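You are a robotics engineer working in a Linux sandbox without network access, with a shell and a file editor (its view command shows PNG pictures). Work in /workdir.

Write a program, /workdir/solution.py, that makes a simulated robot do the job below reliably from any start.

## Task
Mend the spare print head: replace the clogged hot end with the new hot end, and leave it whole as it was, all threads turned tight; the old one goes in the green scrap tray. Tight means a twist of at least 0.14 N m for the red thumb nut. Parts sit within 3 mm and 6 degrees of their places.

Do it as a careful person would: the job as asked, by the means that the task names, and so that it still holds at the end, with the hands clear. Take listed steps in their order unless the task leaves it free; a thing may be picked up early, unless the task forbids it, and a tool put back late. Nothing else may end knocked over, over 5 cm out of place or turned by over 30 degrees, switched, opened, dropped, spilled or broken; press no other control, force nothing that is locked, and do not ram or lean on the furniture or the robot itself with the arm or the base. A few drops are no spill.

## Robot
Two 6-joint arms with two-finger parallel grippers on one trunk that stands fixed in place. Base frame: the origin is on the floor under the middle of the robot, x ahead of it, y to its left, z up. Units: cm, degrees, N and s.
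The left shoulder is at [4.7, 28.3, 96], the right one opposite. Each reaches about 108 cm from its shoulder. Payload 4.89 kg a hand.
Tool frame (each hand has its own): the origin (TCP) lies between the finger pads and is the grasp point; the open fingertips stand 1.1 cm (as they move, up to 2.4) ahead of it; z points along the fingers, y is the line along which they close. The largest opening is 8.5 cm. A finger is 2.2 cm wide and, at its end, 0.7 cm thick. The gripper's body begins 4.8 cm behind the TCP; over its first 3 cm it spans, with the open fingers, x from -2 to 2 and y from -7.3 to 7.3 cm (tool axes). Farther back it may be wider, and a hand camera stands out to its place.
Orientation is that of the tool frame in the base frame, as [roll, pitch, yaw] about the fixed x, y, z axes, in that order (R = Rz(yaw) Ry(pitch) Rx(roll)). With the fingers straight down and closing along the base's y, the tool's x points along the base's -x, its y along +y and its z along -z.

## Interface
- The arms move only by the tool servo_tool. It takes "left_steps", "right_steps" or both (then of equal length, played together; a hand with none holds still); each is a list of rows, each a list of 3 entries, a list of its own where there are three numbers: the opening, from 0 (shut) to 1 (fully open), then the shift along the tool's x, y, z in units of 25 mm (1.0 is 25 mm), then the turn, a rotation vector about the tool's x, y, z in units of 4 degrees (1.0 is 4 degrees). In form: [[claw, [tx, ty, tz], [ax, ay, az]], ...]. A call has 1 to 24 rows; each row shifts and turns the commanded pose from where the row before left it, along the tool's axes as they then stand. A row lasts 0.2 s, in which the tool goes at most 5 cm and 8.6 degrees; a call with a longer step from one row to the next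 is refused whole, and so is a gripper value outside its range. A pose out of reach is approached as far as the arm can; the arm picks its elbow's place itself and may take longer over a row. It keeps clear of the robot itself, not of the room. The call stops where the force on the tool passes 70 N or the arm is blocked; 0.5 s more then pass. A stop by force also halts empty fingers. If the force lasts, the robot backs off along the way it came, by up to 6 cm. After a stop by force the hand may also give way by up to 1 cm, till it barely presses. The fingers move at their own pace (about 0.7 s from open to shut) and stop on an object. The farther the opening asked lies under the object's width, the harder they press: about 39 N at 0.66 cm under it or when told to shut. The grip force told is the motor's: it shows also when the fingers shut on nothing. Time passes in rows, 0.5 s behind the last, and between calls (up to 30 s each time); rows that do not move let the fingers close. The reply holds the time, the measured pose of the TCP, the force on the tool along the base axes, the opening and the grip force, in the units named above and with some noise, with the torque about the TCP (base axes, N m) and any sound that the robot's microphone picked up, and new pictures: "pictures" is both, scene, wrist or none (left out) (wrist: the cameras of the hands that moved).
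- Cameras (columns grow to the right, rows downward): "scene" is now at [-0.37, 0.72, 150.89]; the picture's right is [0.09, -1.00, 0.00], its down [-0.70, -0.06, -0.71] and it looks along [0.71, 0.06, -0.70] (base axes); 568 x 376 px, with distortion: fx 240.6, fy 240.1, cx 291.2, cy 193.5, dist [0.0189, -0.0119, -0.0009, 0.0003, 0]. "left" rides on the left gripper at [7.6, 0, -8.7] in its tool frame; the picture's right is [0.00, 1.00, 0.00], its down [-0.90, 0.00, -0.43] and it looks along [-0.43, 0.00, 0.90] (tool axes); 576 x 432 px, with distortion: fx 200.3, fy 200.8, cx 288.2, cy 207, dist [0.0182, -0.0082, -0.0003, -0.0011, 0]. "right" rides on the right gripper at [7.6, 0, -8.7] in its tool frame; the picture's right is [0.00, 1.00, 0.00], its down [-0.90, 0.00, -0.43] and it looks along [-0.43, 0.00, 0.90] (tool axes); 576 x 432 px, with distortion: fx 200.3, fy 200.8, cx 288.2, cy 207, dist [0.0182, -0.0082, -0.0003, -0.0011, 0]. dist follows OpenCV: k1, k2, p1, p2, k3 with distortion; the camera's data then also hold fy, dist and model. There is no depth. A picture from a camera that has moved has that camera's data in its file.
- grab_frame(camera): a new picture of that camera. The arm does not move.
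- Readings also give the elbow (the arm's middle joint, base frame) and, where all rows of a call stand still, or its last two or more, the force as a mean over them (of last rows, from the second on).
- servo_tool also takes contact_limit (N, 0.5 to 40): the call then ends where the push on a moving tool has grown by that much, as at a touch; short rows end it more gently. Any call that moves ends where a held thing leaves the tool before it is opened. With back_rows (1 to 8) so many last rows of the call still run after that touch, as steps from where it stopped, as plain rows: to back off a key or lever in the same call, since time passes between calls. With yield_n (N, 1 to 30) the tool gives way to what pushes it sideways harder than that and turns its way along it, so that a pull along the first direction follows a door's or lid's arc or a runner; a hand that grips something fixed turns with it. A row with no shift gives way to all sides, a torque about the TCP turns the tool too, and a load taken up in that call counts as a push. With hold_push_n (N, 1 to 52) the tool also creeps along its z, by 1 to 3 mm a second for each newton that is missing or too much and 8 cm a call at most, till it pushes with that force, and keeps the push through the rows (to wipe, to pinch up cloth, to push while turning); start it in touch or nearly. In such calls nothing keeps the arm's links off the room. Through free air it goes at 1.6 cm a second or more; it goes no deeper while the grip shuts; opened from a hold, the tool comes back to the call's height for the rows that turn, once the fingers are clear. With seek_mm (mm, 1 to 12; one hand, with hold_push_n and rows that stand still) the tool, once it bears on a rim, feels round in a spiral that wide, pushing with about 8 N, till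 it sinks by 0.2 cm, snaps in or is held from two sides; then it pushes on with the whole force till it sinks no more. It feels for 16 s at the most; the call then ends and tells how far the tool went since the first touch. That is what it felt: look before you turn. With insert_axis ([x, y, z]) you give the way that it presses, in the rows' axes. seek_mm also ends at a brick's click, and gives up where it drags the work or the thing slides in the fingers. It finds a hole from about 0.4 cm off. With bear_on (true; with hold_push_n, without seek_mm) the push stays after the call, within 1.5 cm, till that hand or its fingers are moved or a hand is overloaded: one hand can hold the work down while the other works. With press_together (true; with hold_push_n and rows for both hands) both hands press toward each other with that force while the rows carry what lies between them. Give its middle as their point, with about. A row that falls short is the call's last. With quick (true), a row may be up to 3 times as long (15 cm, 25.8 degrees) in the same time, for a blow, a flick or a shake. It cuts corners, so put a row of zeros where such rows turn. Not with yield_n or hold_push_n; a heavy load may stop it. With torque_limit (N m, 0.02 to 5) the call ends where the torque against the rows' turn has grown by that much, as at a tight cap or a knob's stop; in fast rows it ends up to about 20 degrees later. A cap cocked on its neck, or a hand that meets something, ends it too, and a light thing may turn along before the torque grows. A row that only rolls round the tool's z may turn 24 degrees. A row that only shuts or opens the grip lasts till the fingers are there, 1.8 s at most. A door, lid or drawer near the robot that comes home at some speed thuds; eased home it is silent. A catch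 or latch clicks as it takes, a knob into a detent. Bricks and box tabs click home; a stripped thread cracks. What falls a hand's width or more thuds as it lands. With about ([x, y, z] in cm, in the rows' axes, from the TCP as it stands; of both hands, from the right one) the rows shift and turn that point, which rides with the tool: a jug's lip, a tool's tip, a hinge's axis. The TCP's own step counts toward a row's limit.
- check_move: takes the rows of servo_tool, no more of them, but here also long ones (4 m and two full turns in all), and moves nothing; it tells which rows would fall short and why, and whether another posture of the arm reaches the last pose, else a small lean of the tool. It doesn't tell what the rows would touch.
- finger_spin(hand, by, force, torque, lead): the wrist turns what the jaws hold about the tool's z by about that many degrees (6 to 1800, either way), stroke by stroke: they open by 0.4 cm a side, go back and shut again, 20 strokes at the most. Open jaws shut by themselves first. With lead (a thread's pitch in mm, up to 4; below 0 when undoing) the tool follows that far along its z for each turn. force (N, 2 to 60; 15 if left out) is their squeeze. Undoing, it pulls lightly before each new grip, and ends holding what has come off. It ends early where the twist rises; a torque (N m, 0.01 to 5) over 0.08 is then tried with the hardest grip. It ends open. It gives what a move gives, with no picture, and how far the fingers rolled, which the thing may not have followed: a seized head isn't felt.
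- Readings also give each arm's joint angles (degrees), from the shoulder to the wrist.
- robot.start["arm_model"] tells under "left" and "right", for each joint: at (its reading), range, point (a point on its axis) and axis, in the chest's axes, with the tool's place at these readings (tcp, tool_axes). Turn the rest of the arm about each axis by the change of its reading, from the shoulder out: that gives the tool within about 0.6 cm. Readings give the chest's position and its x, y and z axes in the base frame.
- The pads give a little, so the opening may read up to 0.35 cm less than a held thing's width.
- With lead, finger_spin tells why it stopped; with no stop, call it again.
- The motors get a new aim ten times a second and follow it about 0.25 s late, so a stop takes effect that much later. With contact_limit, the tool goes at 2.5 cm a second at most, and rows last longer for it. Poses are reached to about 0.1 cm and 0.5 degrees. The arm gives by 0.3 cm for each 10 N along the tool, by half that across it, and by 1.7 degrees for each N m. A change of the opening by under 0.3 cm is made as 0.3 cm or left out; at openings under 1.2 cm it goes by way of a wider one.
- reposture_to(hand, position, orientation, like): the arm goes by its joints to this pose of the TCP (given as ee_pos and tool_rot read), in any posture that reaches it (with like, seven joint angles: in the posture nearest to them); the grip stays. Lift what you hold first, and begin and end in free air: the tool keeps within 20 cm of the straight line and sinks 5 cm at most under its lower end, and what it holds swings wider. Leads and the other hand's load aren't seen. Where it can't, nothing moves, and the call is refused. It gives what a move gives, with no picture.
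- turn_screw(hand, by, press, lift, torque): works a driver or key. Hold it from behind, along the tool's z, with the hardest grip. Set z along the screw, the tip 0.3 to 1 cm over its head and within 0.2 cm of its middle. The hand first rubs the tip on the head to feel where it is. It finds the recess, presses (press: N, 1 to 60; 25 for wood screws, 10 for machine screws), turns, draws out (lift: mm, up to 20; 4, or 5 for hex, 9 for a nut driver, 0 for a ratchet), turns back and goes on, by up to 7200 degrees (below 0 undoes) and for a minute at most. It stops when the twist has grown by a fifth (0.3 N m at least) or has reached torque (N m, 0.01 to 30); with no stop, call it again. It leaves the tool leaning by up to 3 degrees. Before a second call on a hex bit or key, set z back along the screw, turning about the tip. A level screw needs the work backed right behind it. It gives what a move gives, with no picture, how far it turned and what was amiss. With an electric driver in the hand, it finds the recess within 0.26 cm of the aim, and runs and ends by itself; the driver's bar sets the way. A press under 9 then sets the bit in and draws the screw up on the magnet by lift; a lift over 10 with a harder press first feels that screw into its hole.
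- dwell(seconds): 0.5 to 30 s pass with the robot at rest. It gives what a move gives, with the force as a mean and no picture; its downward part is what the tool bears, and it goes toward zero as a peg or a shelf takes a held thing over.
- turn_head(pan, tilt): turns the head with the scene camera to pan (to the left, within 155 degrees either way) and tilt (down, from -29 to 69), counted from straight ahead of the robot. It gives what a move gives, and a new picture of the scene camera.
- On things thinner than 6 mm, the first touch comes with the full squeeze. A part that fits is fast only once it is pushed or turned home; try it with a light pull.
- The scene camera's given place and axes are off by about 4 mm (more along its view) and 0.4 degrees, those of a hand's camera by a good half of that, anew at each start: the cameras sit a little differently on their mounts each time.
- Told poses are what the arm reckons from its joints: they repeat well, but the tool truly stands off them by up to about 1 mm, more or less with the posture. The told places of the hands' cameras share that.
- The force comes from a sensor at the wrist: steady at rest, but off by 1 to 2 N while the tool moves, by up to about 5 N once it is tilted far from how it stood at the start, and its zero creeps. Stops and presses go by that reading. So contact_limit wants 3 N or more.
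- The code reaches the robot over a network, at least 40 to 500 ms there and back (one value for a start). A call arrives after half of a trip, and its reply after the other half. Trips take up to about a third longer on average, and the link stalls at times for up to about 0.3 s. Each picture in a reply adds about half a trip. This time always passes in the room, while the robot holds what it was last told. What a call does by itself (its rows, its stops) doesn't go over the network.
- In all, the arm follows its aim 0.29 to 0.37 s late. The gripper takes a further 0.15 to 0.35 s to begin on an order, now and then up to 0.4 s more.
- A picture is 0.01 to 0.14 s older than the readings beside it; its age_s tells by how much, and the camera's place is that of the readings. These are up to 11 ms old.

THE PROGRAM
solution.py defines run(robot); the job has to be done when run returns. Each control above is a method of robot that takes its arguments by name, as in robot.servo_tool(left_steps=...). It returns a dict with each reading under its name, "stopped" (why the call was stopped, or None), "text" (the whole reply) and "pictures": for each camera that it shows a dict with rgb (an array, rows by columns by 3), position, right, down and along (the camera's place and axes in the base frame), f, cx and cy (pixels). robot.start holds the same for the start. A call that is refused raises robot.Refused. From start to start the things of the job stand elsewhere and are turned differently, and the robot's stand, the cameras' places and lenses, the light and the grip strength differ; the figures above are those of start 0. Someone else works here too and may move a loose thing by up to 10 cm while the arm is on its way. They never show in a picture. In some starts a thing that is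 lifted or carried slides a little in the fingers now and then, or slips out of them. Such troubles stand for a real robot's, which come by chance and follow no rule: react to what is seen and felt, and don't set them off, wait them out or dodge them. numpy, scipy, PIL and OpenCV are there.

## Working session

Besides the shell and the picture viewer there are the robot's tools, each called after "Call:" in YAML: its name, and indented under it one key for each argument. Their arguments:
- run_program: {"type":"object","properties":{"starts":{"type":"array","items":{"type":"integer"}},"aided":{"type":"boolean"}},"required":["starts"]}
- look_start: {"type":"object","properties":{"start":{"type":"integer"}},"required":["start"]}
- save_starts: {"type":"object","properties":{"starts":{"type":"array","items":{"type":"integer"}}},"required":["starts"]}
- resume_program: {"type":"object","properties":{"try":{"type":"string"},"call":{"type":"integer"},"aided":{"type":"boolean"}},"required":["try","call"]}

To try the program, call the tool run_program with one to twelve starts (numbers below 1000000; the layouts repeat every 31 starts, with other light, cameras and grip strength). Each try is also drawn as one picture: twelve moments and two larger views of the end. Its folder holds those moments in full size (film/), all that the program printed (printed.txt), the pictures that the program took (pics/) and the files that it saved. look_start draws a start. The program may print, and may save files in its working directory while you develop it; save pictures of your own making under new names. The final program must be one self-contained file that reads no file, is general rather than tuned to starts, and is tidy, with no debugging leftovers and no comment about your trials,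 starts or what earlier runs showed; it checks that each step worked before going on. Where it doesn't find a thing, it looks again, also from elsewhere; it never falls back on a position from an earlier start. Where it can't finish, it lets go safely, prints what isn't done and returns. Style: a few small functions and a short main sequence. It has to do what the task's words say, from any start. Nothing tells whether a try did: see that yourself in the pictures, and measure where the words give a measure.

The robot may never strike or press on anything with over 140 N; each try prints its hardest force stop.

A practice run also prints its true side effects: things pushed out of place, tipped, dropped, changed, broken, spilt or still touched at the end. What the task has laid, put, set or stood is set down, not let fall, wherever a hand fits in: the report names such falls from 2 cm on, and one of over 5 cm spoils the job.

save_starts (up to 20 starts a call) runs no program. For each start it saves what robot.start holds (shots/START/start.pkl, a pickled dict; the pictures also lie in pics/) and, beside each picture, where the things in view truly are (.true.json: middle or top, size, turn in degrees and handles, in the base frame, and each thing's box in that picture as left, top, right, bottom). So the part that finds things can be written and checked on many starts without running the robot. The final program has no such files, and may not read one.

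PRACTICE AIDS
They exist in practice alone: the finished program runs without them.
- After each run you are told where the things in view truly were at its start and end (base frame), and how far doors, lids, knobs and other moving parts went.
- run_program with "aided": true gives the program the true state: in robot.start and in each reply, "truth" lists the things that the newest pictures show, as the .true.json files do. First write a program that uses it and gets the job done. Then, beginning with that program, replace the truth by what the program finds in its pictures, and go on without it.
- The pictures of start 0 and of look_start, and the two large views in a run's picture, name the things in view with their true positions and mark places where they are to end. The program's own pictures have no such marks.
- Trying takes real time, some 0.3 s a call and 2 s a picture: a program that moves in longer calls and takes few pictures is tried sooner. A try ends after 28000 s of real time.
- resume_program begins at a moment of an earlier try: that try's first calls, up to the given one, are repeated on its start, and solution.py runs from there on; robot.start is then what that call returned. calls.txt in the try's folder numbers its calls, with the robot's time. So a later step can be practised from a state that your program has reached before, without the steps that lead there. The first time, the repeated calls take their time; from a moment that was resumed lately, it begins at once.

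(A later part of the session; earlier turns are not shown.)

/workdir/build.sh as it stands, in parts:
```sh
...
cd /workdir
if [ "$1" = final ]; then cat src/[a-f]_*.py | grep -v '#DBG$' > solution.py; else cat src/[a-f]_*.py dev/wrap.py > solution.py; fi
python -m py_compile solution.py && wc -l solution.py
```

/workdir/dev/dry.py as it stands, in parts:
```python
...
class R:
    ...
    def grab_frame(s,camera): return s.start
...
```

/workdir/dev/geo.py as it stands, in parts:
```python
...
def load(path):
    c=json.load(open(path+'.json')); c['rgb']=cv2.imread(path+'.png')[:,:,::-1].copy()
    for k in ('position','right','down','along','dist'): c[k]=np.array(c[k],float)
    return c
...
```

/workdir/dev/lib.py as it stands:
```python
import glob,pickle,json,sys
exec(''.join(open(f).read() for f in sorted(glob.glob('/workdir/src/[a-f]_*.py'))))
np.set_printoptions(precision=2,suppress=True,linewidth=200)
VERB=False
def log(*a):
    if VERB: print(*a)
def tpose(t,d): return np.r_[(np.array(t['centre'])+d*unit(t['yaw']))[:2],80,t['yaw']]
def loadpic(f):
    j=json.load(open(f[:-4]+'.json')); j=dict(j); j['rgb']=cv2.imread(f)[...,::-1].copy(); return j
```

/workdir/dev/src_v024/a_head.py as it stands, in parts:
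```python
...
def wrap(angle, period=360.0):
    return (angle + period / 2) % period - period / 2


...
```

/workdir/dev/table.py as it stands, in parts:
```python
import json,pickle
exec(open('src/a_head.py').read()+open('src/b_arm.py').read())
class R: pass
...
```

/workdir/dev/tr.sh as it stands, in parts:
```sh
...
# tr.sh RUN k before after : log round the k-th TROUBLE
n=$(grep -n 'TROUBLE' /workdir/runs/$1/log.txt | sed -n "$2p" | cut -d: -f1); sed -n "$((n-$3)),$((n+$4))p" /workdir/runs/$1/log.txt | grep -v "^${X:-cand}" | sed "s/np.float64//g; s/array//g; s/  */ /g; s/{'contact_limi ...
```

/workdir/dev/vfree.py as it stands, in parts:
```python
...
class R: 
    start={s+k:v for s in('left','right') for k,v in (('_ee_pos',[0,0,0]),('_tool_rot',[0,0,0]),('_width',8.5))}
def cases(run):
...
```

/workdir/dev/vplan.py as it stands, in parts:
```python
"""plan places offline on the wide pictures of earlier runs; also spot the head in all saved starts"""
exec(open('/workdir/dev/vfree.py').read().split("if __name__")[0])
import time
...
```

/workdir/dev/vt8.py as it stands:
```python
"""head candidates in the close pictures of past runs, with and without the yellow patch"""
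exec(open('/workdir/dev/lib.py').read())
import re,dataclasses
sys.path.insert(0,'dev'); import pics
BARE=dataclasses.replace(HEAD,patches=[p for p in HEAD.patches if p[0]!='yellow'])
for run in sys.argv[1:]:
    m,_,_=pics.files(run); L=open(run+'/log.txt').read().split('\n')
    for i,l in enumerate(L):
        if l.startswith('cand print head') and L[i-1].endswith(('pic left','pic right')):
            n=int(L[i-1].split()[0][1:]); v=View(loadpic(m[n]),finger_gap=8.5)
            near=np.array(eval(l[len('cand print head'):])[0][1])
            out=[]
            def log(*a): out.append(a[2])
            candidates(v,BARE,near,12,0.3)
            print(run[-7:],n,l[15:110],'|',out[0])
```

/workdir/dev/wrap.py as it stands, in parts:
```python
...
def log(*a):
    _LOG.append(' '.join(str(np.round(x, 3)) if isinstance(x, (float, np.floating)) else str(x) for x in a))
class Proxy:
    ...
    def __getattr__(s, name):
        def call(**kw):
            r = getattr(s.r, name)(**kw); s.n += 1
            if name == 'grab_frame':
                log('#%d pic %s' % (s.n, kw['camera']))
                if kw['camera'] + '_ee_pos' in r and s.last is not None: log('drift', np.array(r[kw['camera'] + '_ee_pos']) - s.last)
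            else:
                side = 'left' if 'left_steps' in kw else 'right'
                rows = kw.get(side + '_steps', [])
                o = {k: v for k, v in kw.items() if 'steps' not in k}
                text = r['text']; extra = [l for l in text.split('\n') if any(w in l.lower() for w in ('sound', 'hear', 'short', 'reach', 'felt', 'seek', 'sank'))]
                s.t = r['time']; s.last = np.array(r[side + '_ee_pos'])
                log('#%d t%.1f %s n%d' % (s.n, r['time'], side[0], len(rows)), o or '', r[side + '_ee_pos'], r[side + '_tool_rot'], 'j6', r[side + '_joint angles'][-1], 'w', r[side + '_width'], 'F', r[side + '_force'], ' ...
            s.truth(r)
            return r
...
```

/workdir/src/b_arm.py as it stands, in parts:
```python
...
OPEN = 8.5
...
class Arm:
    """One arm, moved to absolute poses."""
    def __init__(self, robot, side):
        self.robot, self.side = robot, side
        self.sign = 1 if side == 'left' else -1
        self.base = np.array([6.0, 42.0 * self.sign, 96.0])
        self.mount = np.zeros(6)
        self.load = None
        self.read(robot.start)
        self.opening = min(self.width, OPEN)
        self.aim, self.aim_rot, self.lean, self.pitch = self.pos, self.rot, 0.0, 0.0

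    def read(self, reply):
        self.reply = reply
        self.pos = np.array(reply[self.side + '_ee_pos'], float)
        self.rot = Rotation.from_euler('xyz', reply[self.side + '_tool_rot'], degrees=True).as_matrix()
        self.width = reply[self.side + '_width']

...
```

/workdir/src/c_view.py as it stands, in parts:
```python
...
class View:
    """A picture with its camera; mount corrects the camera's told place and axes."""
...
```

Call:
run_program:
  starts: [34,42,37,43,9,23]
  aided: true

```text
start 34: the program ran to its end; ended at 11 s after 4 calls; force stops 0; side effects: none; picture: runs/025_start34/film.png
truly, at the start (base frame, cm): spare print head middle [81.0, -7.6, 83.0], turned -17.0 degrees; new hot end middle [89.3, 2.8, 81.1], turned -87.0 degrees; fan shroud middle [82.6, -8.1, 83.6], turned -17.0 degrees; red thumb nut middle [81.5, -11.5, 85.7], turned -17.0 degrees; red thumb nut middle [83.6, -4.6, 85.7], turned -17.0 degrees; green scrap tray top [72.1, 7.8, 80.4], turned -45.0 degrees; green scrap tray middle [72.1, 7.8, 81.1], turned -45.0 degrees; cross screwdriver middle [73.5, 42.5, 92.5], turned 39.0 degrees; red spare gear middle [81.3, 22.7, 80.7], turned -5.0 degrees
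truly, at the end (base frame, cm): spare print head middle [81.0, -7.6, 83.0], turned -17.0 degrees; new hot end middle [89.3, 2.8, 81.1], turned -87.0 degrees; fan shroud middle [82.6, -8.1, 83.6], turned -17.0 degrees; red thumb nut middle [81.5, -11.5, 85.7], turned -17.0 degrees; red thumb nut middle [83.6, -4.6, 85.7], turned -17.0 degrees; clogged hot end middle [83.1, -8.2, 83.0], turned -17.0 degrees; green scrap tray top [72.1, 7.8, 80.4], turned -45.0 degrees; green scrap tray middle [72.1, 7.8, 81.1], turned -45.0 degrees; printed case lid middle [96.5, 8.9, 80.8], turned -41.0 degrees; yellow spare gear middle [88.4, 14.9, 80.7], turned -45.0 degrees; blue spare gear middle [87.7, 21.2, 80.7], turned -25.0 degrees; red spare gear middle [81.3, 22.7, 80.7], turned -5.0 degrees; half printed block middle [107.1, 6.1, 80.6], turned -17.0 degrees; dryer heat dial middle [99.4, 18.2, 84.2], turned to 0.0 degrees (shut 0.0, open 240.0); dryer start button middle [104.5, 14.1, 84.5], slid to -0.0 (shut 0.0, open 0.2); wiping cloth middle [56.1, 58.7, 91.3], its own corners [[39.0, 58.9, 91.3], [55.2, 42.1, 91.4], [72.3, 58.3, 91.3], [56.2, 75.1, 91.3]], 100% lying open
truly, parts that move: dryer heat dial turns from 0 (shut) to 240 (open) degrees: 0 at the start, 0 to 0 on the way, 0 at the end; dryer start button slides from 0 (shut) to 2 (open) mm: -0 at the start, -0 to -0 on the way, -0 at the end
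Traceback (most recent call last):
  File "solution.py", line 1111, in run
    _run(p)
    ~~~~^^^
  File "solution.py", line 1061, in run
    while steps and attempt(work, *steps[0]):
                    ~~~~~~~^^^^^^^^^^^^^^^^^
  File "solution.py", line 1041, in attempt
    step(work, *args)
    ~~~~^^^^^^^^^^^^^
  File "solution.py", line 856, in set_up
    find_head(work)
    ~~~~~~~~~^^^^^^
  File "solution.py", line 605, in find_head
    work.head = find(work, HEAD, work.head)
                ~~~~^^^^^^^^^^^^^^^^^^^^^^^
  File "solution.py", line 600, in find
    pose = None if last is None else inspect(work, part, last)
                                     ~~~~~~~^^^^^^^^^^^^^^^^^^
  File "solution.py", line 572, in inspect
    view = look(work, guess, yaw, CLOSE, 7.0 if part is TRAY else 3.0)
  File "solution.py", line 553, in look
    return arm.view()
           ~~~~~~~~^^
  File "solution.py", line 210, in view
    self.read(self.robot.grab_frame(camera=self.side))
    ~~~~~~~~~^^^^^^^^^^^^^^^^^^^^^^^^^^^^^^^^^^^^^^^^^
  File "solution.py", line 81, in read
    self.pos = np.array(reply[self.side + '_ee_pos'], float)
                        ~~~~~^^^^^^^^^^^^^^^^^^^^^^^
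KeyError: 'right_ee_pos'

calls 4 time 10.2 cpu 1

start 42: the program ran to its end; ended at 8 s after 4 calls; force stops 0; side effects: none; picture: runs/025_start42/film.png
truly, at the start (base frame, cm): spare print head middle [84.4, -4.3, 83.0], turned -48.0 degrees; new hot end middle [92.9, -15.0, 81.1], turned 45.0 degrees; fan shroud middle [85.5, -5.5, 83.6], turned -48.0 degrees; red thumb nut middle [82.8, -7.9, 85.7], turned -48.0 degrees; red thumb nut middle [88.2, -3.1, 85.7], turned -48.0 degrees; clogged hot end middle [85.9, -6.0, 83.0], turned -48.0 degrees; green scrap tray top [75.7, 11.3, 80.4], turned -45.0 degrees; cross screwdriver middle [77.1, 46.0, 92.5], turned 39.0 degrees; green scrap tray middle [75.7, 11.3, 81.1], turned -45.0 degrees; red spare gear middle [84.8, 26.2, 80.7], turned -5.0 degrees; blue spare gear middle [91.2, 24.8, 80.7], turned -25.0 degrees; wiping cloth middle [59.6, 62.3, 91.3], its own corners [[42.6, 62.5, 91.3], [58.7, 45.7, 91.4], [75.8, 61.9, 91.3], [59.7, 78.7, 91.3]], 100% lying open; yellow filament offcut middle [92.0, 29.9, 80.1], turned -37.0 degrees; yellow spare gear middle [91.9, 18.4, 80.7], turned -45.0 degrees
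truly, at the end (base frame, cm): spare print head middle [84.4, -4.3, 83.0], turned -48.0 degrees; new hot end middle [92.9, -15.0, 81.1], turned 45.0 degrees; fan shroud middle [85.5, -5.5, 83.6], turned -48.0 degrees; red thumb nut middle [82.8, -7.9, 85.7], turned -48.0 degrees; red thumb nut middle [88.2, -3.1, 85.7], turned -48.0 degrees; clogged hot end middle [85.9, -6.0, 83.0], turned -48.0 degrees; green scrap tray top [75.7, 11.3, 80.4], turned -45.0 degrees; green scrap tray middle [75.7, 11.3, 81.1], turned -45.0 degrees; printed case lid middle [100.1, 12.4, 80.8], turned -41.0 degrees; yellow spare gear middle [91.9, 18.4, 80.7], turned -45.0 degrees; half printed block middle [110.7, 9.6, 80.6], turned -17.0 degrees; pliers middle [118.1, 0.4, 80.8], turned -37.0 degrees; hex key middle [118.1, -9.1, 80.2], turned 130.0 degrees; dryer start button middle [108.1, 17.6, 84.5], slid to -0.0 (shut 0.0, open 0.2); dryer heat dial middle [103.0, 21.7, 84.2], turned to 0.0 degrees (shut 0.0, open 240.0); blue spare gear middle [91.2, 24.8, 80.7], turned -25.0 degrees
truly, parts that move: dryer start button slides from 0 (shut) to 2 (open) mm: -0 at the start, -0 to -0 on the way, -0 at the end; dryer heat dial turns from 0 (shut) to 240 (open) degrees: 0 at the start, 0 to 0 on the way, 0 at the end
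Traceback (most recent call last):
  File "solution.py", line 1111, in run
    _run(p)
    ~~~~^^^
  File "solution.py", line 1061, in run
    while steps and attempt(work, *steps[0]):
                    ~~~~~~~^^^^^^^^^^^^^^^^^
  File "solution.py", line 1041, in attempt
    step(work, *args)
    ~~~~^^^^^^^^^^^^^
  File "solution.py", line 856, in set_up
    find_head(work)
    ~~~~~~~~~^^^^^^
  File "solution.py", line 605, in find_head
    work.head = find(work, HEAD, work.head)
                ~~~~^^^^^^^^^^^^^^^^^^^^^^^
  File "solution.py", line 600, in find
    pose = None if last is None else inspect(work, part, last)
                                     ~~~~~~~^^^^^^^^^^^^^^^^^^
  File "solution.py", line 572, in inspect
    view = look(work, guess, yaw, CLOSE, 7.0 if part is TRAY else 3.0)
  File "solution.py", line 553, in look
    return arm.view()
           ~~~~~~~~^^
  File "solution.py", line 210, in view
    self.read(self.robot.grab_frame(camera=self.side))
    ~~~~~~~~~^^^^^^^^^^^^^^^^^^^^^^^^^^^^^^^^^^^^^^^^^
  File "solution.py", line 81, in read
    self.pos = np.array(reply[self.side + '_ee_pos'], float)
                        ~~~~~^^^^^^^^^^^^^^^^^^^^^^^
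KeyError: 'right_ee_pos'

calls 4 time 7.6 cpu 1

start 37: the program ran to its end; ended at 11 s after 4 calls; force stops 0; side effects: none; picture: runs/025_start37/film.png
truly, at the start (base frame, cm): spare print head middle [79.1, -8.0, 83.0], turned -16.0 degrees; new hot end middle [94.2, -12.1, 81.1], turned -6.0 degrees; fan shroud middle [80.7, -8.5, 83.6], turned -16.0 degrees; red thumb nut middle [79.8, -11.9, 85.7], turned -16.0 degrees; red thumb nut middle [81.7, -5.0, 85.7], turned -16.0 degrees; clogged hot end middle [81.3, -8.6, 83.0], turned -16.0 degrees; green scrap tray top [65.1, 7.8, 80.4], turned -45.0 degrees; cross screwdriver middle [66.5, 42.4, 92.5], turned 39.0 degrees; green scrap tray middle [65.1, 7.8, 81.1], turned -45.0 degrees; red spare gear middle [74.2, 22.6, 80.7], turned -5.0 degrees; blue spare gear middle [80.6, 21.2, 80.7], turned -25.0 degrees; yellow filament offcut middle [81.4, 26.3, 80.1], turned -37.0 degrees; yellow spare gear middle [81.3, 14.8, 80.7], turned -45.0 degrees; wiping cloth middle [49.1, 58.7, 91.3], its own corners [[32.0, 58.9, 91.3], [48.1, 42.1, 91.4], [65.2, 58.3, 91.3], [49.1, 75.1, 91.3]], 100% lying open
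truly, at the end (base frame, cm): spare print head middle [79.1, -8.0, 83.0], turned -16.0 degrees; new hot end middle [94.2, -12.1, 81.1], turned -6.0 degrees; fan shroud middle [80.7, -8.5, 83.6], turned -16.0 degrees; red thumb nut middle [79.8, -11.9, 85.7], turned -16.0 degrees; red thumb nut middle [81.7, -5.0, 85.7], turned -16.0 degrees; clogged hot end middle [81.3, -8.6, 83.0], turned -16.0 degrees; green scrap tray top [65.1, 7.8, 80.4], turned -45.0 degrees; green scrap tray middle [65.1, 7.8, 81.1], turned -45.0 degrees; printed case lid middle [89.4, 8.8, 80.8], turned -41.0 degrees; yellow spare gear middle [81.3, 14.8, 80.7], turned -45.0 degrees; half printed block middle [100.1, 6.0, 80.6], turned -17.0 degrees; dryer start button middle [97.5, 14.0, 84.5], slid to -0.0 (shut 0.0, open 0.2); dryer heat dial middle [92.4, 18.1, 84.2], turned to 0.0 degrees (shut 0.0, open 240.0); pliers middle [107.4, -3.1, 80.8], turned -37.0 degrees; blue spare gear middle [80.6, 21.2, 80.7], turned -25.0 degrees; cross screwdriver middle [66.5, 42.4, 92.5], turned 39.0 degrees
truly, parts that move: dryer start button slides from 0 (shut) to 2 (open) mm: -0 at the start, -0 to -0 on the way, -0 at the end; dryer heat dial turns from 0 (shut) to 240 (open) degrees: 0 at the start, 0 to 0 on the way, 0 at the end
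Traceback (most recent call last):
  File "solution.py", line 1111, in run
    _run(p)
    ~~~~^^^
  File "solution.py", line 1061, in run
    while steps and attempt(work, *steps[0]):
                    ~~~~~~~^^^^^^^^^^^^^^^^^
  File "solution.py", line 1041, in attempt
    step(work, *args)
    ~~~~^^^^^^^^^^^^^
  File "solution.py", line 856, in set_up
    find_head(work)
    ~~~~~~~~~^^^^^^
  File "solution.py", line 605, in find_head
    work.head = find(work, HEAD, work.head)
                ~~~~^^^^^^^^^^^^^^^^^^^^^^^
  File "solution.py", line 600, in find
    pose = None if last is None else inspect(work, part, last)
                                     ~~~~~~~^^^^^^^^^^^^^^^^^^
  File "solution.py", line 572, in inspect
    view = look(work, guess, yaw, CLOSE, 7.0 if part is TRAY else 3.0)
  File "solution.py", line 553, in look
    return arm.view()
           ~~~~~~~~^^
  File "solution.py", line 210, in view
    self.read(self.robot.grab_frame(camera=self.side))
    ~~~~~~~~~^^^^^^^^^^^^^^^^^^^^^^^^^^^^^^^^^^^^^^^^^
  File "solution.py", line 81, in read
    self.pos = np.array(reply[self.side + '_ee_pos'], float)
                        ~~~~~^^^^^^^^^^^^^^^^^^^^^^^
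KeyError: 'right_ee_pos'

calls 4 time 10.2 cpu 1

start 43: the program ran to its end; ended at 10 s after 4 calls; force stops 0; side effects: none; picture: runs/025_start43/film.png
truly, at the start (base frame, cm): spare print head middle [82.1, -5.5, 83.0], turned -27.0 degrees; new hot end middle [97.2, -9.6, 81.1], turned -47.0 degrees; fan shroud middle [83.6, -6.3, 83.6], turned -27.0 degrees; red thumb nut middle [82.0, -9.5, 85.7], turned -27.0 degrees; red thumb nut middle [85.3, -3.1, 85.7], turned -27.0 degrees; clogged hot end middle [84.1, -6.6, 83.0], turned -27.0 degrees; green scrap tray top [72.1, 7.8, 80.4], turned -45.0 degrees; green scrap tray middle [72.1, 7.8, 81.1], turned -45.0 degrees; cross screwdriver middle [73.5, 42.5, 92.5], turned 39.0 degrees; red spare gear middle [81.3, 22.7, 80.7], turned -5.0 degrees
truly, at the end (base frame, cm): spare print head middle [82.1, -5.5, 83.0], turned -27.0 degrees; new hot end middle [97.2, -9.6, 81.1], turned -47.0 degrees; fan shroud middle [83.6, -6.3, 83.6], turned -27.0 degrees; red thumb nut middle [82.0, -9.5, 85.7], turned -27.0 degrees; red thumb nut middle [85.3, -3.1, 85.7], turned -27.0 degrees; clogged hot end middle [84.1, -6.6, 83.0], turned -27.0 degrees; green scrap tray top [72.1, 7.8, 80.4], turned -45.0 degrees; green scrap tray middle [72.1, 7.8, 81.1], turned -45.0 degrees; printed case lid middle [96.5, 8.9, 80.8], turned -41.0 degrees; yellow spare gear middle [88.4, 14.9, 80.7], turned -45.0 degrees; blue spare gear middle [87.7, 21.2, 80.7], turned -25.0 degrees; red spare gear middle [81.3, 22.7, 80.7], turned -5.0 degrees; dryer heat dial middle [99.4, 18.2, 84.2], turned to 0.0 degrees (shut 0.0, open 240.0); half printed block middle [107.1, 6.1, 80.6], turned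 -17.0 degrees; dryer start button middle [104.5, 14.1, 84.5], slid to -0.0 (shut 0.0, open 0.2); yellow filament offcut middle [88.5, 26.4, 80.1], turned -37.0 degrees
truly, parts that move: dryer heat dial turns from 0 (shut) to 240 (open) degrees: 0 at the start, 0 to 0 on the way, 0 at the end; dryer start button slides from 0 (shut) to 2 (open) mm: -0 at the start, -0 to -0 on the way, -0 at the end
Traceback (most recent call last):
  File "solution.py", line 1111, in run
    _run(p)
    ~~~~^^^
  File "solution.py", line 1061, in run
    while steps and attempt(work, *steps[0]):
                    ~~~~~~~^^^^^^^^^^^^^^^^^
  File "solution.py", line 1041, in attempt
    step(work, *args)
    ~~~~^^^^^^^^^^^^^
  File "solution.py", line 856, in set_up
    find_head(work)
    ~~~~~~~~~^^^^^^
  File "solution.py", line 605, in find_head
    work.head = find(work, HEAD, work.head)
                ~~~~^^^^^^^^^^^^^^^^^^^^^^^
  File "solution.py", line 600, in find
    pose = None if last is None else inspect(work, part, last)
                                     ~~~~~~~^^^^^^^^^^^^^^^^^^
  File "solution.py", line 572, in inspect
    view = look(work, guess, yaw, CLOSE, 7.0 if part is TRAY else 3.0)
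  File "solution.py", line 553, in look
    return arm.view()
           ~~~~~~~~^^
  File "solution.py", line 210, in view
    self.read(self.robot.grab_frame(camera=self.side))
    ~~~~~~~~~^^^^^^^^^^^^^^^^^^^^^^^^^^^^^^^^^^^^^^^^^
  File "solution.py", line 81, in read
    self.pos = np.array(reply[self.side + '_ee_pos'], float)
                        ~~~~~^^^^^^^^^^^^^^^^^^^^^^^
KeyError: 'right_ee_pos'

calls 4 time 9.4 cpu 1

start 9: the program ran to its end; ended at 9 s after 4 calls; force stops 0; side effects: none; picture: runs/025_start9/film.png
truly, at the start (base frame, cm): spare print head middle [82.6, 3.7, 83.0], turned -50.0 degrees; new hot end middle [95.5, -9.6, 81.1], turned -176.0 degrees; fan shroud middle [83.6, 2.5, 83.6], turned -50.0 degrees; red thumb nut middle [80.9, 0.2, 85.7], turned -50.0 degrees; red thumb nut middle [86.4, 4.8, 85.7], turned -50.0 degrees; green scrap tray top [65.1, 14.8, 80.4], turned -45.0 degrees; cross screwdriver middle [66.5, 49.5, 92.5], turned 39.0 degrees; green scrap tray middle [65.1, 14.8, 81.1], turned -45.0 degrees; red spare gear middle [74.2, 29.7, 80.7], turned -5.0 degrees
truly, at the end (base frame, cm): spare print head middle [82.6, 3.7, 83.0], turned -50.0 degrees; new hot end middle [95.5, -9.6, 81.1], turned -176.0 degrees; fan shroud middle [83.6, 2.5, 83.6], turned -50.0 degrees; red thumb nut middle [80.9, 0.2, 85.7], turned -50.0 degrees; red thumb nut middle [86.4, 4.8, 85.7], turned -50.0 degrees; clogged hot end middle [84.0, 2.0, 83.0], turned -50.0 degrees; green scrap tray top [65.1, 14.8, 80.4], turned -45.0 degrees; printed case lid middle [89.4, 15.9, 80.8], turned -41.0 degrees; yellow spare gear middle [81.3, 21.9, 80.7], turned -45.0 degrees; half printed block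 middle [100.1, 13.1, 80.6], turned -17.0 degrees; green scrap tray middle [65.1, 14.8, 81.1], turned -45.0 degrees; dryer start button middle [97.5, 21.1, 84.5], slid to -0.0 (shut 0.0, open 0.2); pliers middle [107.4, 3.9, 80.8], turned -37.0 degrees; dryer heat dial middle [92.4, 25.2, 84.2], turned to 0.0 degrees (shut 0.0, open 240.0); white calibration cube middle [104.7, 14.1, 81.0], turned -37.0 degrees; hex key middle [107.5, -5.7, 80.2], turned 130.0 degrees
truly, parts that move: dryer start button slides from 0 (shut) to 2 (open) mm: -0 at the start, -0 to -0 on the way, -0 at the end; dryer heat dial turns from 0 (shut) to 240 (open) degrees: 0 at the start, 0 to 0 on the way, 0 at the end
Traceback (most recent call last):
  File "solution.py", line 1111, in run
    _run(p)
    ~~~~^^^
  File "solution.py", line 1061, in run
    while steps and attempt(work, *steps[0]):
                    ~~~~~~~^^^^^^^^^^^^^^^^^
  File "solution.py", line 1041, in attempt
    step(work, *args)
    ~~~~^^^^^^^^^^^^^
  File "solution.py", line 856, in set_up
    find_head(work)
    ~~~~~~~~~^^^^^^
  File "solution.py", line 605, in find_head
    work.head = find(work, HEAD, work.head)
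                ~~~~^^^^^^^^^^^^^^^^^^^^^^^
  File "solution.py", line 600, in find
    pose = None if last is None else inspect(work, part, last)
                                     ~~~~~~~^^^^^^^^^^^^^^^^^^
  File "solution.py", line 572, in inspect
    view = look(work, guess, yaw, CLOSE, 7.0 if part is TRAY else 3.0)
  File "solution.py", line 553, in look
    return arm.view()
           ~~~~~~~~^^
  File "solution.py", line 210, in view
    self.read(self.robot.grab_frame(camera=self.side))
    ~~~~~~~~~^^^^^^^^^^^^^^^^^^^^^^^^^^^^^^^^^^^^^^^^^
  File "solution.py", line 81, in read
    self.pos = np.array(reply[self.side + '_ee_pos'], float)
                        ~~~~~^^^^^^^^^^^^^^^^^^^^^^^
KeyError: 'left_ee_pos'

calls 4 time 8.5 cpu 1

start 23: the program ran to its end; ended at 10 s after 4 calls; force stops 0; side effects: none; picture: runs/025_start23/film.png
truly, at the start (base frame, cm): spare print head middle [83.8, 7.3, 83.0], turned -11.0 degrees; new hot end middle [96.9, -6.7, 81.1], turned 0.0 degrees; fan shroud middle [85.4, 7.0, 83.6], turned -11.0 degrees; red thumb nut middle [84.7, 3.5, 85.7], turned -11.0 degrees; red thumb nut middle [86.1, 10.6, 85.7], turned -11.0 degrees; clogged hot end middle [86.0, 6.9, 83.0], turned -11.0 degrees; green scrap tray top [68.6, 18.4, 80.4], turned -45.0 degrees; green scrap tray middle [68.6, 18.4, 81.1], turned -45.0 degrees; cross screwdriver middle [70.0, 53.0, 92.5], turned 39.0 degrees; red spare gear middle [77.8, 33.2, 80.7], turned -5.0 degrees; blue spare gear middle [84.1, 31.8, 80.7], turned -25.0 degrees; yellow spare gear middle [84.9, 25.5, 80.7], turned -45.0 degrees
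truly, at the end (base frame, cm): spare print head middle [83.8, 7.3, 83.0], turned -11.0 degrees; new hot end middle [96.9, -6.7, 81.1], turned 0.0 degrees; fan shroud middle [85.4, 7.0, 83.6], turned -11.0 degrees; red thumb nut middle [84.7, 3.5, 85.7], turned -11.0 degrees; red thumb nut middle [86.1, 10.6, 85.7], turned -11.0 degrees; clogged hot end middle [86.0, 6.9, 83.0], turned -11.0 degrees; green scrap tray top [68.6, 18.4, 80.4], turned -45.0 degrees; printed case lid middle [93.0, 19.4, 80.8], turned -41.0 degrees; green scrap tray middle [68.6, 18.4, 81.1], turned -45.0 degrees; yellow spare gear middle [84.9, 25.5, 80.7], turned -45.0 degrees; dryer heat dial middle [95.9, 28.7, 84.2], turned to 0.0 degrees (shut 0.0, open 240.0); dryer start button middle [101.0, 24.6, 84.5], slid to -0.0 (shut 0.0, open 0.2); blue spare gear middle [84.1, 31.8, 80.7], turned -25.0 degrees; red spare gear middle [77.8, 33.2, 80.7], turned -5.0 degrees; yellow filament offcut middle [85.0, 36.9, 80.1], turned -37.0 degrees; filament dryer middle [105.0, 44.2, 84.5], turned -45.0 degrees
truly, parts that move: dryer heat dial turns from 0 (shut) to 240 (open) degrees: 0 at the start, 0 to 0 on the way, 0 at the end; dryer start button slides from 0 (shut) to 2 (open) mm: -0 at the start, -0 to -0 on the way, -0 at the end
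Traceback (most recent call last):
  File "solution.py", line 1111, in run
    _run(p)
    ~~~~^^^
  File "solution.py", line 1061, in run
    while steps and attempt(work, *steps[0]):
                    ~~~~~~~^^^^^^^^^^^^^^^^^
  File "solution.py", line 1041, in attempt
    step(work, *args)
    ~~~~^^^^^^^^^^^^^
  File "solution.py", line 856, in set_up
    find_head(work)
    ~~~~~~~~~^^^^^^
  File "solution.py", line 605, in find_head
    work.head = find(work, HEAD, work.head)
                ~~~~^^^^^^^^^^^^^^^^^^^^^^^
  File "solution.py", line 600, in find
    pose = None if last is None else inspect(work, part, last)
                                     ~~~~~~~^^^^^^^^^^^^^^^^^^
  File "solution.py", line 572, in inspect
    view = look(work, guess, yaw, CLOSE, 7.0 if part is TRAY else 3.0)
  File "solution.py", line 553, in look
    return arm.view()
           ~~~~~~~~^^
  File "solution.py", line 210, in view
    self.read(self.robot.grab_frame(camera=self.side))
    ~~~~~~~~~^^^^^^^^^^^^^^^^^^^^^^^^^^^^^^^^^^^^^^^^^
  File "solution.py", line 81, in read
    self.pos = np.array(reply[self.side + '_ee_pos'], float)
                        ~~~~~^^^^^^^^^^^^^^^^^^^^^^^
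KeyError: 'left_ee_pos'

calls 4 time 9.5 cpu 1
```

```bash
cd /workdir && python - <<'E'
def sub(f,a,b,n=1):
    s=open(f).read(); assert s.count(a)>=1,(f,a); open(f,'w').write(s.replace(a,b,n))
f='src/b_arm.py'
sub(f,"""        self.read(self.robot.grab_frame(camera=self.side))
        return View(self.reply['pictures'][self.side], self.mount, self.width)
""","""        \"\"\"Take a picture. Its camera also tells where the hand has come to rest.\"\"\"
        view = View(self.robot.grab_frame(camera=self.side)['pictures'][self.side], self.mount, self.width)
        log('drift', view.told_place + view.told_axes @ self.tcp_from_camera - self.pos, 'aim', self.aim - self.pos)  #DBG
        self.pos = view.told_place + view.told_axes @ self.tcp_from_camera
        return view
""")
sub(f,"""        self.opening = min(self.width, OPEN)
""","""        camera = View(robot.start['pictures'][side])
        self.tcp_from_camera = (self.pos - camera.told_place) @ camera.told_axes
        self.opening = min(self.width, OPEN)
""")
s=open('dev/wrap.py').read()
s='\n'.join(l for l in s.split('\n') if "log('drift'" not in l); open('dev/wrap.py','w').write(s)
sub('dev/vfree.py',"    start={s+k:v for s in('left','right') for k,v in (('_ee_pos',[0,0,0]),('_tool_rot',[0,0,0]),('_width',8.5))}","    start=pickle.load(open('/workdir/shots/0/start.pkl','rb'))")
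E
sed -i "s/v=View(loadpic(m\[n\]),finger_gap=8.5)/v=View(loadpic(m[n]),finger_gap=8.5)/" dev/vt8.py
grep -n "drift" runs/025_start9/log.txt | head -2; ./build.sh; python - <<'E'
exec(open('/workdir/dev/lib.py').read())
for s in range(0,31,6):
    class R: start=pickle.load(open(f'/workdir/shots/{s}/start.pkl','rb'))
    print([Arm(R,k).tcp_from_camera for k in ('left','right')])
E
```

```text
1120 solution.py
[array([ 0.12,  3.08, 11.21]), array([ 0.02,  3.12, 11.06])]
[array([-0.05,  2.96, 11.13]), array([-0.02,  3.09, 11.12])]
[array([-0.02,  2.95, 11.14]), array([-0.04,  3.06, 11.07])]
[array([-0.11,  3.08, 11.19]), array([-0.01,  3.11, 11.08])]
[array([ 0.01,  2.94, 11.16]), array([-0.07,  3.08, 11.09])]
[array([ 0.01,  2.88, 11.14]), array([-0.01,  3.06, 11.1 ])]
```

Call:
run_program:
  starts: [42]
  aided: true

```text
start 42: the program ran to its end; ended at 820 s after 384 calls; force stops 0; side effects: none; picture: runs/026_start42/film.png
truly, at the start (base frame, cm): spare print head middle [84.4, -4.3, 83.0], turned -48.0 degrees; new hot end middle [92.9, -15.0, 81.1], turned 45.0 degrees; fan shroud middle [85.5, -5.5, 83.6], turned -48.0 degrees; red thumb nut middle [82.8, -7.9, 85.7], turned -48.0 degrees; red thumb nut middle [88.2, -3.1, 85.7], turned -48.0 degrees; clogged hot end middle [85.9, -6.0, 83.0], turned -48.0 degrees; green scrap tray top [75.7, 11.3, 80.4], turned -45.0 degrees; cross screwdriver middle [77.1, 46.0, 92.5], turned 39.0 degrees; green scrap tray middle [75.7, 11.3, 81.1], turned -45.0 degrees; red spare gear middle [84.8, 26.2, 80.7], turned -5.0 degrees; blue spare gear middle [91.2, 24.8, 80.7], turned -25.0 degrees; wiping cloth middle [59.6, 62.3, 91.3], its own corners [[42.6, 62.5, 91.3], [58.7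, 45.7, 91.4], [75.8, 61.9, 91.3], [59.7, 78.7, 91.3]], 100% lying open; yellow filament offcut middle [92.0, 29.9, 80.1], turned -37.0 degrees; yellow spare gear middle [91.9, 18.4, 80.7], turned -45.0 degrees
truly, at the end (base frame, cm): spare print head middle [82.1, -5.5, 83.0], turned -47.0 degrees; new hot end middle [83.6, -7.1, 83.0], turned -48.0 degrees; fan shroud middle [83.2, -6.7, 83.6], turned -47.0 degrees; red thumb nut middle [80.6, -9.2, 85.7], turned 178.0 degrees; red thumb nut middle [85.8, -4.3, 85.7], turned 170.0 degrees; clogged hot end middle [76.0, 10.9, 81.5], turned -45.0 degrees; green scrap tray top [75.7, 11.3, 80.4], turned -45.0 degrees; wiping cloth middle [59.6, 62.3, 91.3], its own corners [[42.6, 62.5, 91.3], [58.7, 45.7, 91.4], [75.8, 61.9, 91.3], [59.7, 78.7, 91.3]], 100% lying open; cross screwdriver middle [77.1, 46.0, 92.5], turned 39.0 degrees
truly, parts that move: dryer start button slides from 0 (shut) to 2 (open) mm: -0 at the start, -0 to -0 on the way, -0 at the end; dryer heat dial turns from 0 (shut) to 240 (open) degrees: 0 at the start, 0 to 0 on the way, 0 at the end
calls 384 time 819.7 cpu 24
```

```bash
cd /workdir; grep -h '^\(place\|grip \|grip_error\|seat\|seek\|push\|settled\|nut_h\|follow\|set_down\|drag\)' runs/026_start42/log.txt | sed 's/np.float64//g; s/array//g; s/  */ /g' | cut -c1-90 | paste - - ; grep '^drift' runs/026_start42/log.txt | sed 's/  */ /g' | awk 'NR%3==0' | paste - - 
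```

```text
drag [-2.34 -1.07 0. 0. ]	nut_height 0.01
place fan shroud -6.264 [ 97.97 -21.91 80.01 235.53] (270, -18) 0.659	place new hot end -22.507 [ 85.97 7.19 80.01 225.53] (0.0, -12) 0.659
set_down True 0.254	grip new hot end (0.0, -12)
place fan shroud 29.02 [ 94.09 -15.58 80.01 235.55] (270, -12) 2.339	place thumb nut 36.104 [ 69.19 4.82 80.01 135.55] (90, 0) 1.918
set_down True 0.12	place fan shroud 29.02 [ 94.17 -15.68 80.01 235.47] (270, -12) 2.339
place thumb nut 24.752 [ 90.87 2.02 80.01 -24.53] (270, -18) 1.919	set_down True 0.179
place fan shroud 29.02 [ 94.06 -15.7 80.01 235.48] (270, -12) 2.339	set_down True 0.023
set_down True -0.01	grip new hot end (0.0, -12)
grip_error new hot end [-0.05 0.03 0. ] [0.99, 0.99, 0.61, 0.64]	follow [ 0.03 -0.04 0. 0.05] [0.98, 0.99, 0.5, 0.49]
grip_error new hot end [-0.01 0.01 0. ] [0.99, 0.5, 0.49, 0.48]	settled [0.03 0.04 0.61]
seat new hot end [ 0.01 0. -0.01]	grip fan shroud (270, -12)
grip_error fan shroud [-0.1 0.01 0. ] [0.99, 0.98, 0.96, 0.97]	follow [ 0.01 -0.01 0. 0.06] [0.49, 0.98, 0.31, 0.98]
grip_error fan shroud [-0.09 0.01 0. ] [0.98, 0.31, 0.98, 0.98]	settled [-0.01 0.01 4.77]
seat fan shroud [ 0.08 -0. -0.03]	grip thumb nut (90, 0)
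grip_error thumb nut [0.03 0.02 0. ] [0.83, 0.42, 0.83, 0.83]	follow [-0.03 0.02 0. -0.05] [0.98, 0.6, 0.96, 0.31]
grip_error thumb nut [0.04 0.03 0. ] [0.96, 0.31, 0.88, 0.78]	settled [0.08 0. 1.17]
seat thumb nut [ 0.09 0.04 -0.14]	nut_height 0.0
grip thumb nut (270, -18)	grip_error thumb nut [-0.04 0.03 0. ] [0.83, 0.67, 0.81, 0.9]
follow [ 0.04 -0.03 0. 0.02] [0.75, 0.99, 0.38, 0.98]	grip_error thumb nut [0. 0.02 0. ] [0.38, 0.98, 0.85, 0.76]
settled [-0. -0.03 1.17]	seat thumb nut [-0.04 -0.04 -0.14]
nut_height 0.0	
drift [-0.01 -0.02 0.05] aim [ 0.02 0.02 -0.01]	drift [-0.01 0.03 0.08] aim [0.03 0.05 0. ]
drift [-0.02 0.02 0.04] aim [-0. 0.01 0.03]	drift [ 0.01 -0.01 -0.02] aim [ 0. -0.02 -0.01]
drift [-0.02 -0.02 0.02] aim [ 0.02 -0.01 0.01]	drift [ 0.01 -0. 0.06] aim [ 0.02 0.01 -0.01]
drift [ 0.02 -0.01 0.06] aim [ 0.02 -0.02 0. ]	drift [-0.05 -0.01 0.07] aim [-0.01 0. 0.01]
drift [-0.05 0.01 0.07] aim [-0.01 -0. 0.02]	drift [-0.05 -0.03 -0.01] aim [ 0.03 -0.02 -0. ]
drift [-0.02 0.01 0.04] aim [ 0.01 -0.03 0. ]	drift [ 0. -0.02 0.02] aim [-0.04 0.05 0.01]
drift [-0.02 0. -0. ] aim [-0.01 -0.03 0. ]	drift [-0.02 -0.03 0.03] aim [ 0.01 -0.01 0. ]
drift [-0.03 -0.01 0.03] aim [ 0. -0. 0.01]	drift [ 0.02 -0.07 0.06] aim [-0. -0.04 0.02]
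drift [-0.01 -0. 0.02] aim [ 0.02 0.04 -0. ]	drift [ 0. -0.02 0. ] aim [-0.01 -0.02 -0.01]
drift [-0.05 0.01 0.02] aim [0.01 0.01 0. ]	drift [-0.04 -0.02 -0.01] aim [-0.03 0.02 0.02]
```

```bash
cd /workdir && wc -l src/* && cat build.sh && cat src/a_head.py src/b_arm.py
```

```text
   51 src/a_head.py
  165 src/b_arm.py
  222 src/c_view.py
   81 src/d_parts.py
  273 src/e_job.py
  278 src/f_steps.py
 1070 total
#!/bin/bash
cd /workdir
if [ "$1" = final ]; then cat src/[a-f]_*.py | grep -v '#DBG$' > solution.py; else cat src/[a-f]_*.py dev/wrap.py > solution.py; fi
python -m py_compile solution.py && wc -l solution.py
"""Swap the hot end of the spare print head.

Lengths are in cm and angles in degrees. A part's pose is [x, y, z, yaw] in the base frame,
z being the level that it stands on.
"""
from dataclasses import dataclass, replace

import cv2
import numpy as np
from scipy.optimize import least_squares
from scipy.spatial.transform import Rotation


class Trouble(Exception):
    """A step did not work out."""


# ---------------------------------------------------------------- geometry

def wrap(angle, period=360.0):
    return (angle + period / 2) % period - period / 2


def heading(vector):
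    return np.degrees(np.arctan2(vector[1], vector[0]))


def unit(yaw):
    return np.array([np.cos(np.radians(yaw)), np.sin(np.radians(yaw)), 0.0])


def turned(rotvec):
    return Rotation.from_rotvec(rotvec, degrees=True).as_matrix()


def placed(pose, points):
    """Points of a part, in the base frame."""
    return np.asarray(points, float) @ turned([0, 0, pose[3]]).T + pose[:3]


def at_height(point, z):
    return np.array([point[0], point[1], z])


def at_level(pose, z):
    return np.array([pose[0], pose[1], z, pose[3]])


def gap(a, b):
    return float(np.hypot(a[0] - b[0], a[1] - b[1]))


# ---------------------------------------------------------------- arm
# The hand's yaw points to its camera. It tilts in two ways: a lean points the fingers away from
# the shoulder, a pitch points them toward the camera's side, which keeps the pads upright.

OPEN = 8.5
FINGERTIP = 2.42        # how far the tips stand ahead of the TCP on a narrow grip
WRIST_LIMIT = 168.0
REACH_RESERVE, LEAST_RESERVE = 1.2, 0.5
MAX_LEAN = 40
GIVE = np.array([0.03, 0.03, 0.055])    # how far the hand yields to each newton
UP = np.array([0.0, 0.0, 1.0])


class Arm:
    """One arm, moved to absolute poses."""

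    def __init__(self, robot, side):
        self.robot, self.side = robot, side
        self.sign = 1 if side == 'left' else -1
        self.base = np.array([6.0, 42.0 * self.sign, 96.0])
        self.mount = np.zeros(6)
        self.load = None
        self.read(robot.start)
        camera = View(robot.start['pictures'][side])
        self.tcp_from_camera = (self.pos - camera.told_place) @ camera.told_axes
        self.opening = min(self.width, OPEN)
        self.aim, self.aim_rot, self.lean, self.pitch = self.pos, self.rot, 0.0, 0.0

    def read(self, reply):
        self.reply = reply
        self.pos = np.array(reply[self.side + '_ee_pos'], float)
        self.rot = Rotation.from_euler('xyz', reply[self.side + '_tool_rot'], degrees=True).as_matrix()
        self.width = reply[self.side + '_width']

    @property
    def yaw(self):
        return heading(self.aim_rot[:, 0] + np.cross(UP, self.aim_rot[:, 1]))

    @property
    def load_pose(self):
        return np.r_[self.pos + self.rot @ self.load.offset, self.yaw - self.load.turn]

    def azimuth(self, points):
        """Direction of the arm's plane with the wrist over these points."""
        x, y, _ = np.moveaxis(points[..., :3] - self.base, -1, 0)
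        return np.degrees(np.arctan2(y, x) + self.sign * np.arcsin(13.4 / np.maximum(np.hypot(x, y), 20)))

    def wrist(self, points, yaw):
        """Angle of the last joint; it grows as the tool turns clockwise."""
        return wrap(self.azimuth(points) + 180 - yaw)

    def yaw_at(self, point, wrist):
        return self.azimuth(point) + 180 - wrist

    def allowed(self, point, yaw):
        return self.yaw_at(point, np.clip(self.wrist(point, yaw), -WRIST_LIMIT, WRIST_LIMIT))

    def handier(self, point, yaw):
        return min((yaw, yaw + 180), key=lambda choice: abs(self.wrist(point, choice)))

    def rotation(self, point, yaw, lean=0.0, pitch=0.0):
        slant = pitch * unit(yaw) + (lean * unit(self.azimuth(point)) if lean else 0)
        return turned(np.cross(slant, UP)) @ turned([0, 0, yaw]) @ np.diag([1.0, -1.0, -1.0])

    def reserve(self, points, fingers=-UP):
        """How much farther the arm could stretch with the TCP at these points."""
        wrist = points - 24.2 * fingers
        plane = np.radians(self.azimuth(wrist))
        x, y, z = np.moveaxis(wrist - self.base, -1, 0)
        lean = np.arctan2(np.cos(plane) * fingers[0] + np.sin(plane) * fingers[1], -fingers[2])
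        return 81.7 - np.hypot(np.cos(plane) * x + np.sin(plane) * y - 10 * np.cos(lean), z - 10 * np.sin(lean))

    def aim_at(self, point, height, yaw=0.0, pitch=0.0, reserve=REACH_RESERVE):
        """The TCP and the least lean with which the fingers point at a point from this much higher."""
        for lean in range(MAX_LEAN + 1):
            fingers = self.rotation(point, yaw, lean, pitch)[:, 2]
            tcp = point[:3] + height * fingers / fingers[2]
            if self.reserve(tcp, fingers) >= reserve:
                break
        return tcp, lean

    def row(self, shift=(0, 0, 0), turn=(0, 0, 0)):
        return [self.opening / OPEN, [float(v) / 2.5 for v in shift], [float(v) / 4 for v in turn]]

    def play(self, rows, **options):
        """Run rows and keep track of the commanded pose. True if the robot stopped early."""
        for first in range(0, len(rows), 24):
            batch = rows[first:first + 24]
            try:
                self.read(self.robot.servo_tool(**{self.side + '_steps': batch}, **options))
            except self.robot.Refused as refusal:
                raise Trouble('a move was refused: %s' % refusal)
            for _, shift, turn in batch:
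                self.aim = self.aim + self.aim_rot @ shift * 2.5
                self.aim_rot = self.aim_rot @ turned(np.multiply(turn, 4))
            self.robot.note('aim', self.aim - self.pos)  #DBG
            if self.reply['stopped'] or np.linalg.norm(self.aim - self.pos) > 0.6:
                self.aim, self.aim_rot = self.pos, self.rot
            self.check_load()
            if self.reply['stopped']:
                return True
        return False

    def check_load(self):
        item = self.load
        if item and (self.width < item.part.width - 0.5 or 'left the tool' in str(self.reply['stopped'])):
            item.place, self.load = self.load_pose, None
            raise Trouble('the %s slipped out of the fingers' % item.part.name)

    def rows_to(self, point, yaw, step):
        """Rows that go straight to the point; the wrist rolls first unless that would tip a load."""
        roll = self.wrist(point, yaw) - self.wrist(self.aim, self.yaw)
        tips_load = self.load and self.aim_rot[2, 2] > -0.999 and abs(roll) < 160
        rolls = int(np.ceil(abs(roll) / 23.5)) if abs(roll) > 8 and not tips_load else 0
        rows = [self.row(turn=(0, 0, roll / rolls)) for _ in range(rolls)]
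        rot = self.aim_rot @ turned([0, 0, roll if rolls else 0])
        turn = Rotation.from_matrix(rot.T @ self.rotation(point, yaw, self.lean, self.pitch)).as_rotvec(degrees=True)
        shift = point - self.aim
        count = max(int(np.ceil(np.linalg.norm(shift) / step)), int(np.ceil(np.linalg.norm(turn) / 8)), 1)
        for _ in range(count):
            rows.append(self.row(rot.T @ shift / count, turn / count))
            rot = rot @ turned(turn / count)
        return rows

    def move(self, rows, **options):
        """Run rows, and take what the tool then stands off its aim into account for the next move."""
        stopped = self.play(rows, **options)
        lag = Rotation.from_matrix(self.aim_rot.T @ self.rot).as_rotvec(degrees=True)
        self.aim = self.pos if np.linalg.norm(self.aim - self.pos) > 0.15 else (self.aim + self.pos) / 2
        self.aim_rot = self.aim_rot @ turned(lag / 2)
        return stopped

    def go(self, point, yaw=None, lean=0.0, pitch=0.0, step=3.5):
        """Move through free air; without a yaw the hand keeps its orientation."""
        if yaw is not None:
            self.lean, self.pitch = lean, pitch
        if self.move(self.rows_to(point, self.yaw if yaw is None else yaw, step)):
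            raise Trouble('the %s arm was stopped: %s' % (self.side, self.reply['stopped']))

    def feel(self, point, step=0.12, limit=3.5):
        """Move gently. True if something was touched on the way."""
        return self.move(self.rows_to(point, self.yaw, step), contact_limit=limit)

    def press(self, rows, force, **options):
        """Run rows while pushing down, then ease off. Tells why the robot stopped early, if it did."""
        if self.pitch:
            options['insert_axis'] = (-self.aim_rot[2]).tolist()
        self.play(rows, hold_push_n=force, **options)
        reason = self.reply['stopped']
        self.aim, self.aim_rot = self.pos - GIVE * self.reply[self.side + '_force'], self.rot
        self.go(self.pos)
        return reason

    def fingers(self, opening):
        self.opening = opening
        self.play([self.row()])
        return self.width

    def view(self):
        """Take a picture. Its camera also tells where the hand has come to rest."""
        view = View(self.robot.grab_frame(camera=self.side)['pictures'][self.side], self.mount, self.width)
        log('drift', view.told_place + view.told_axes @ self.tcp_from_camera - self.pos, 'aim', self.aim - self.pos)  #DBG
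        self.pos = view.told_place + view.told_axes @ self.tcp_from_camera
        return view
```

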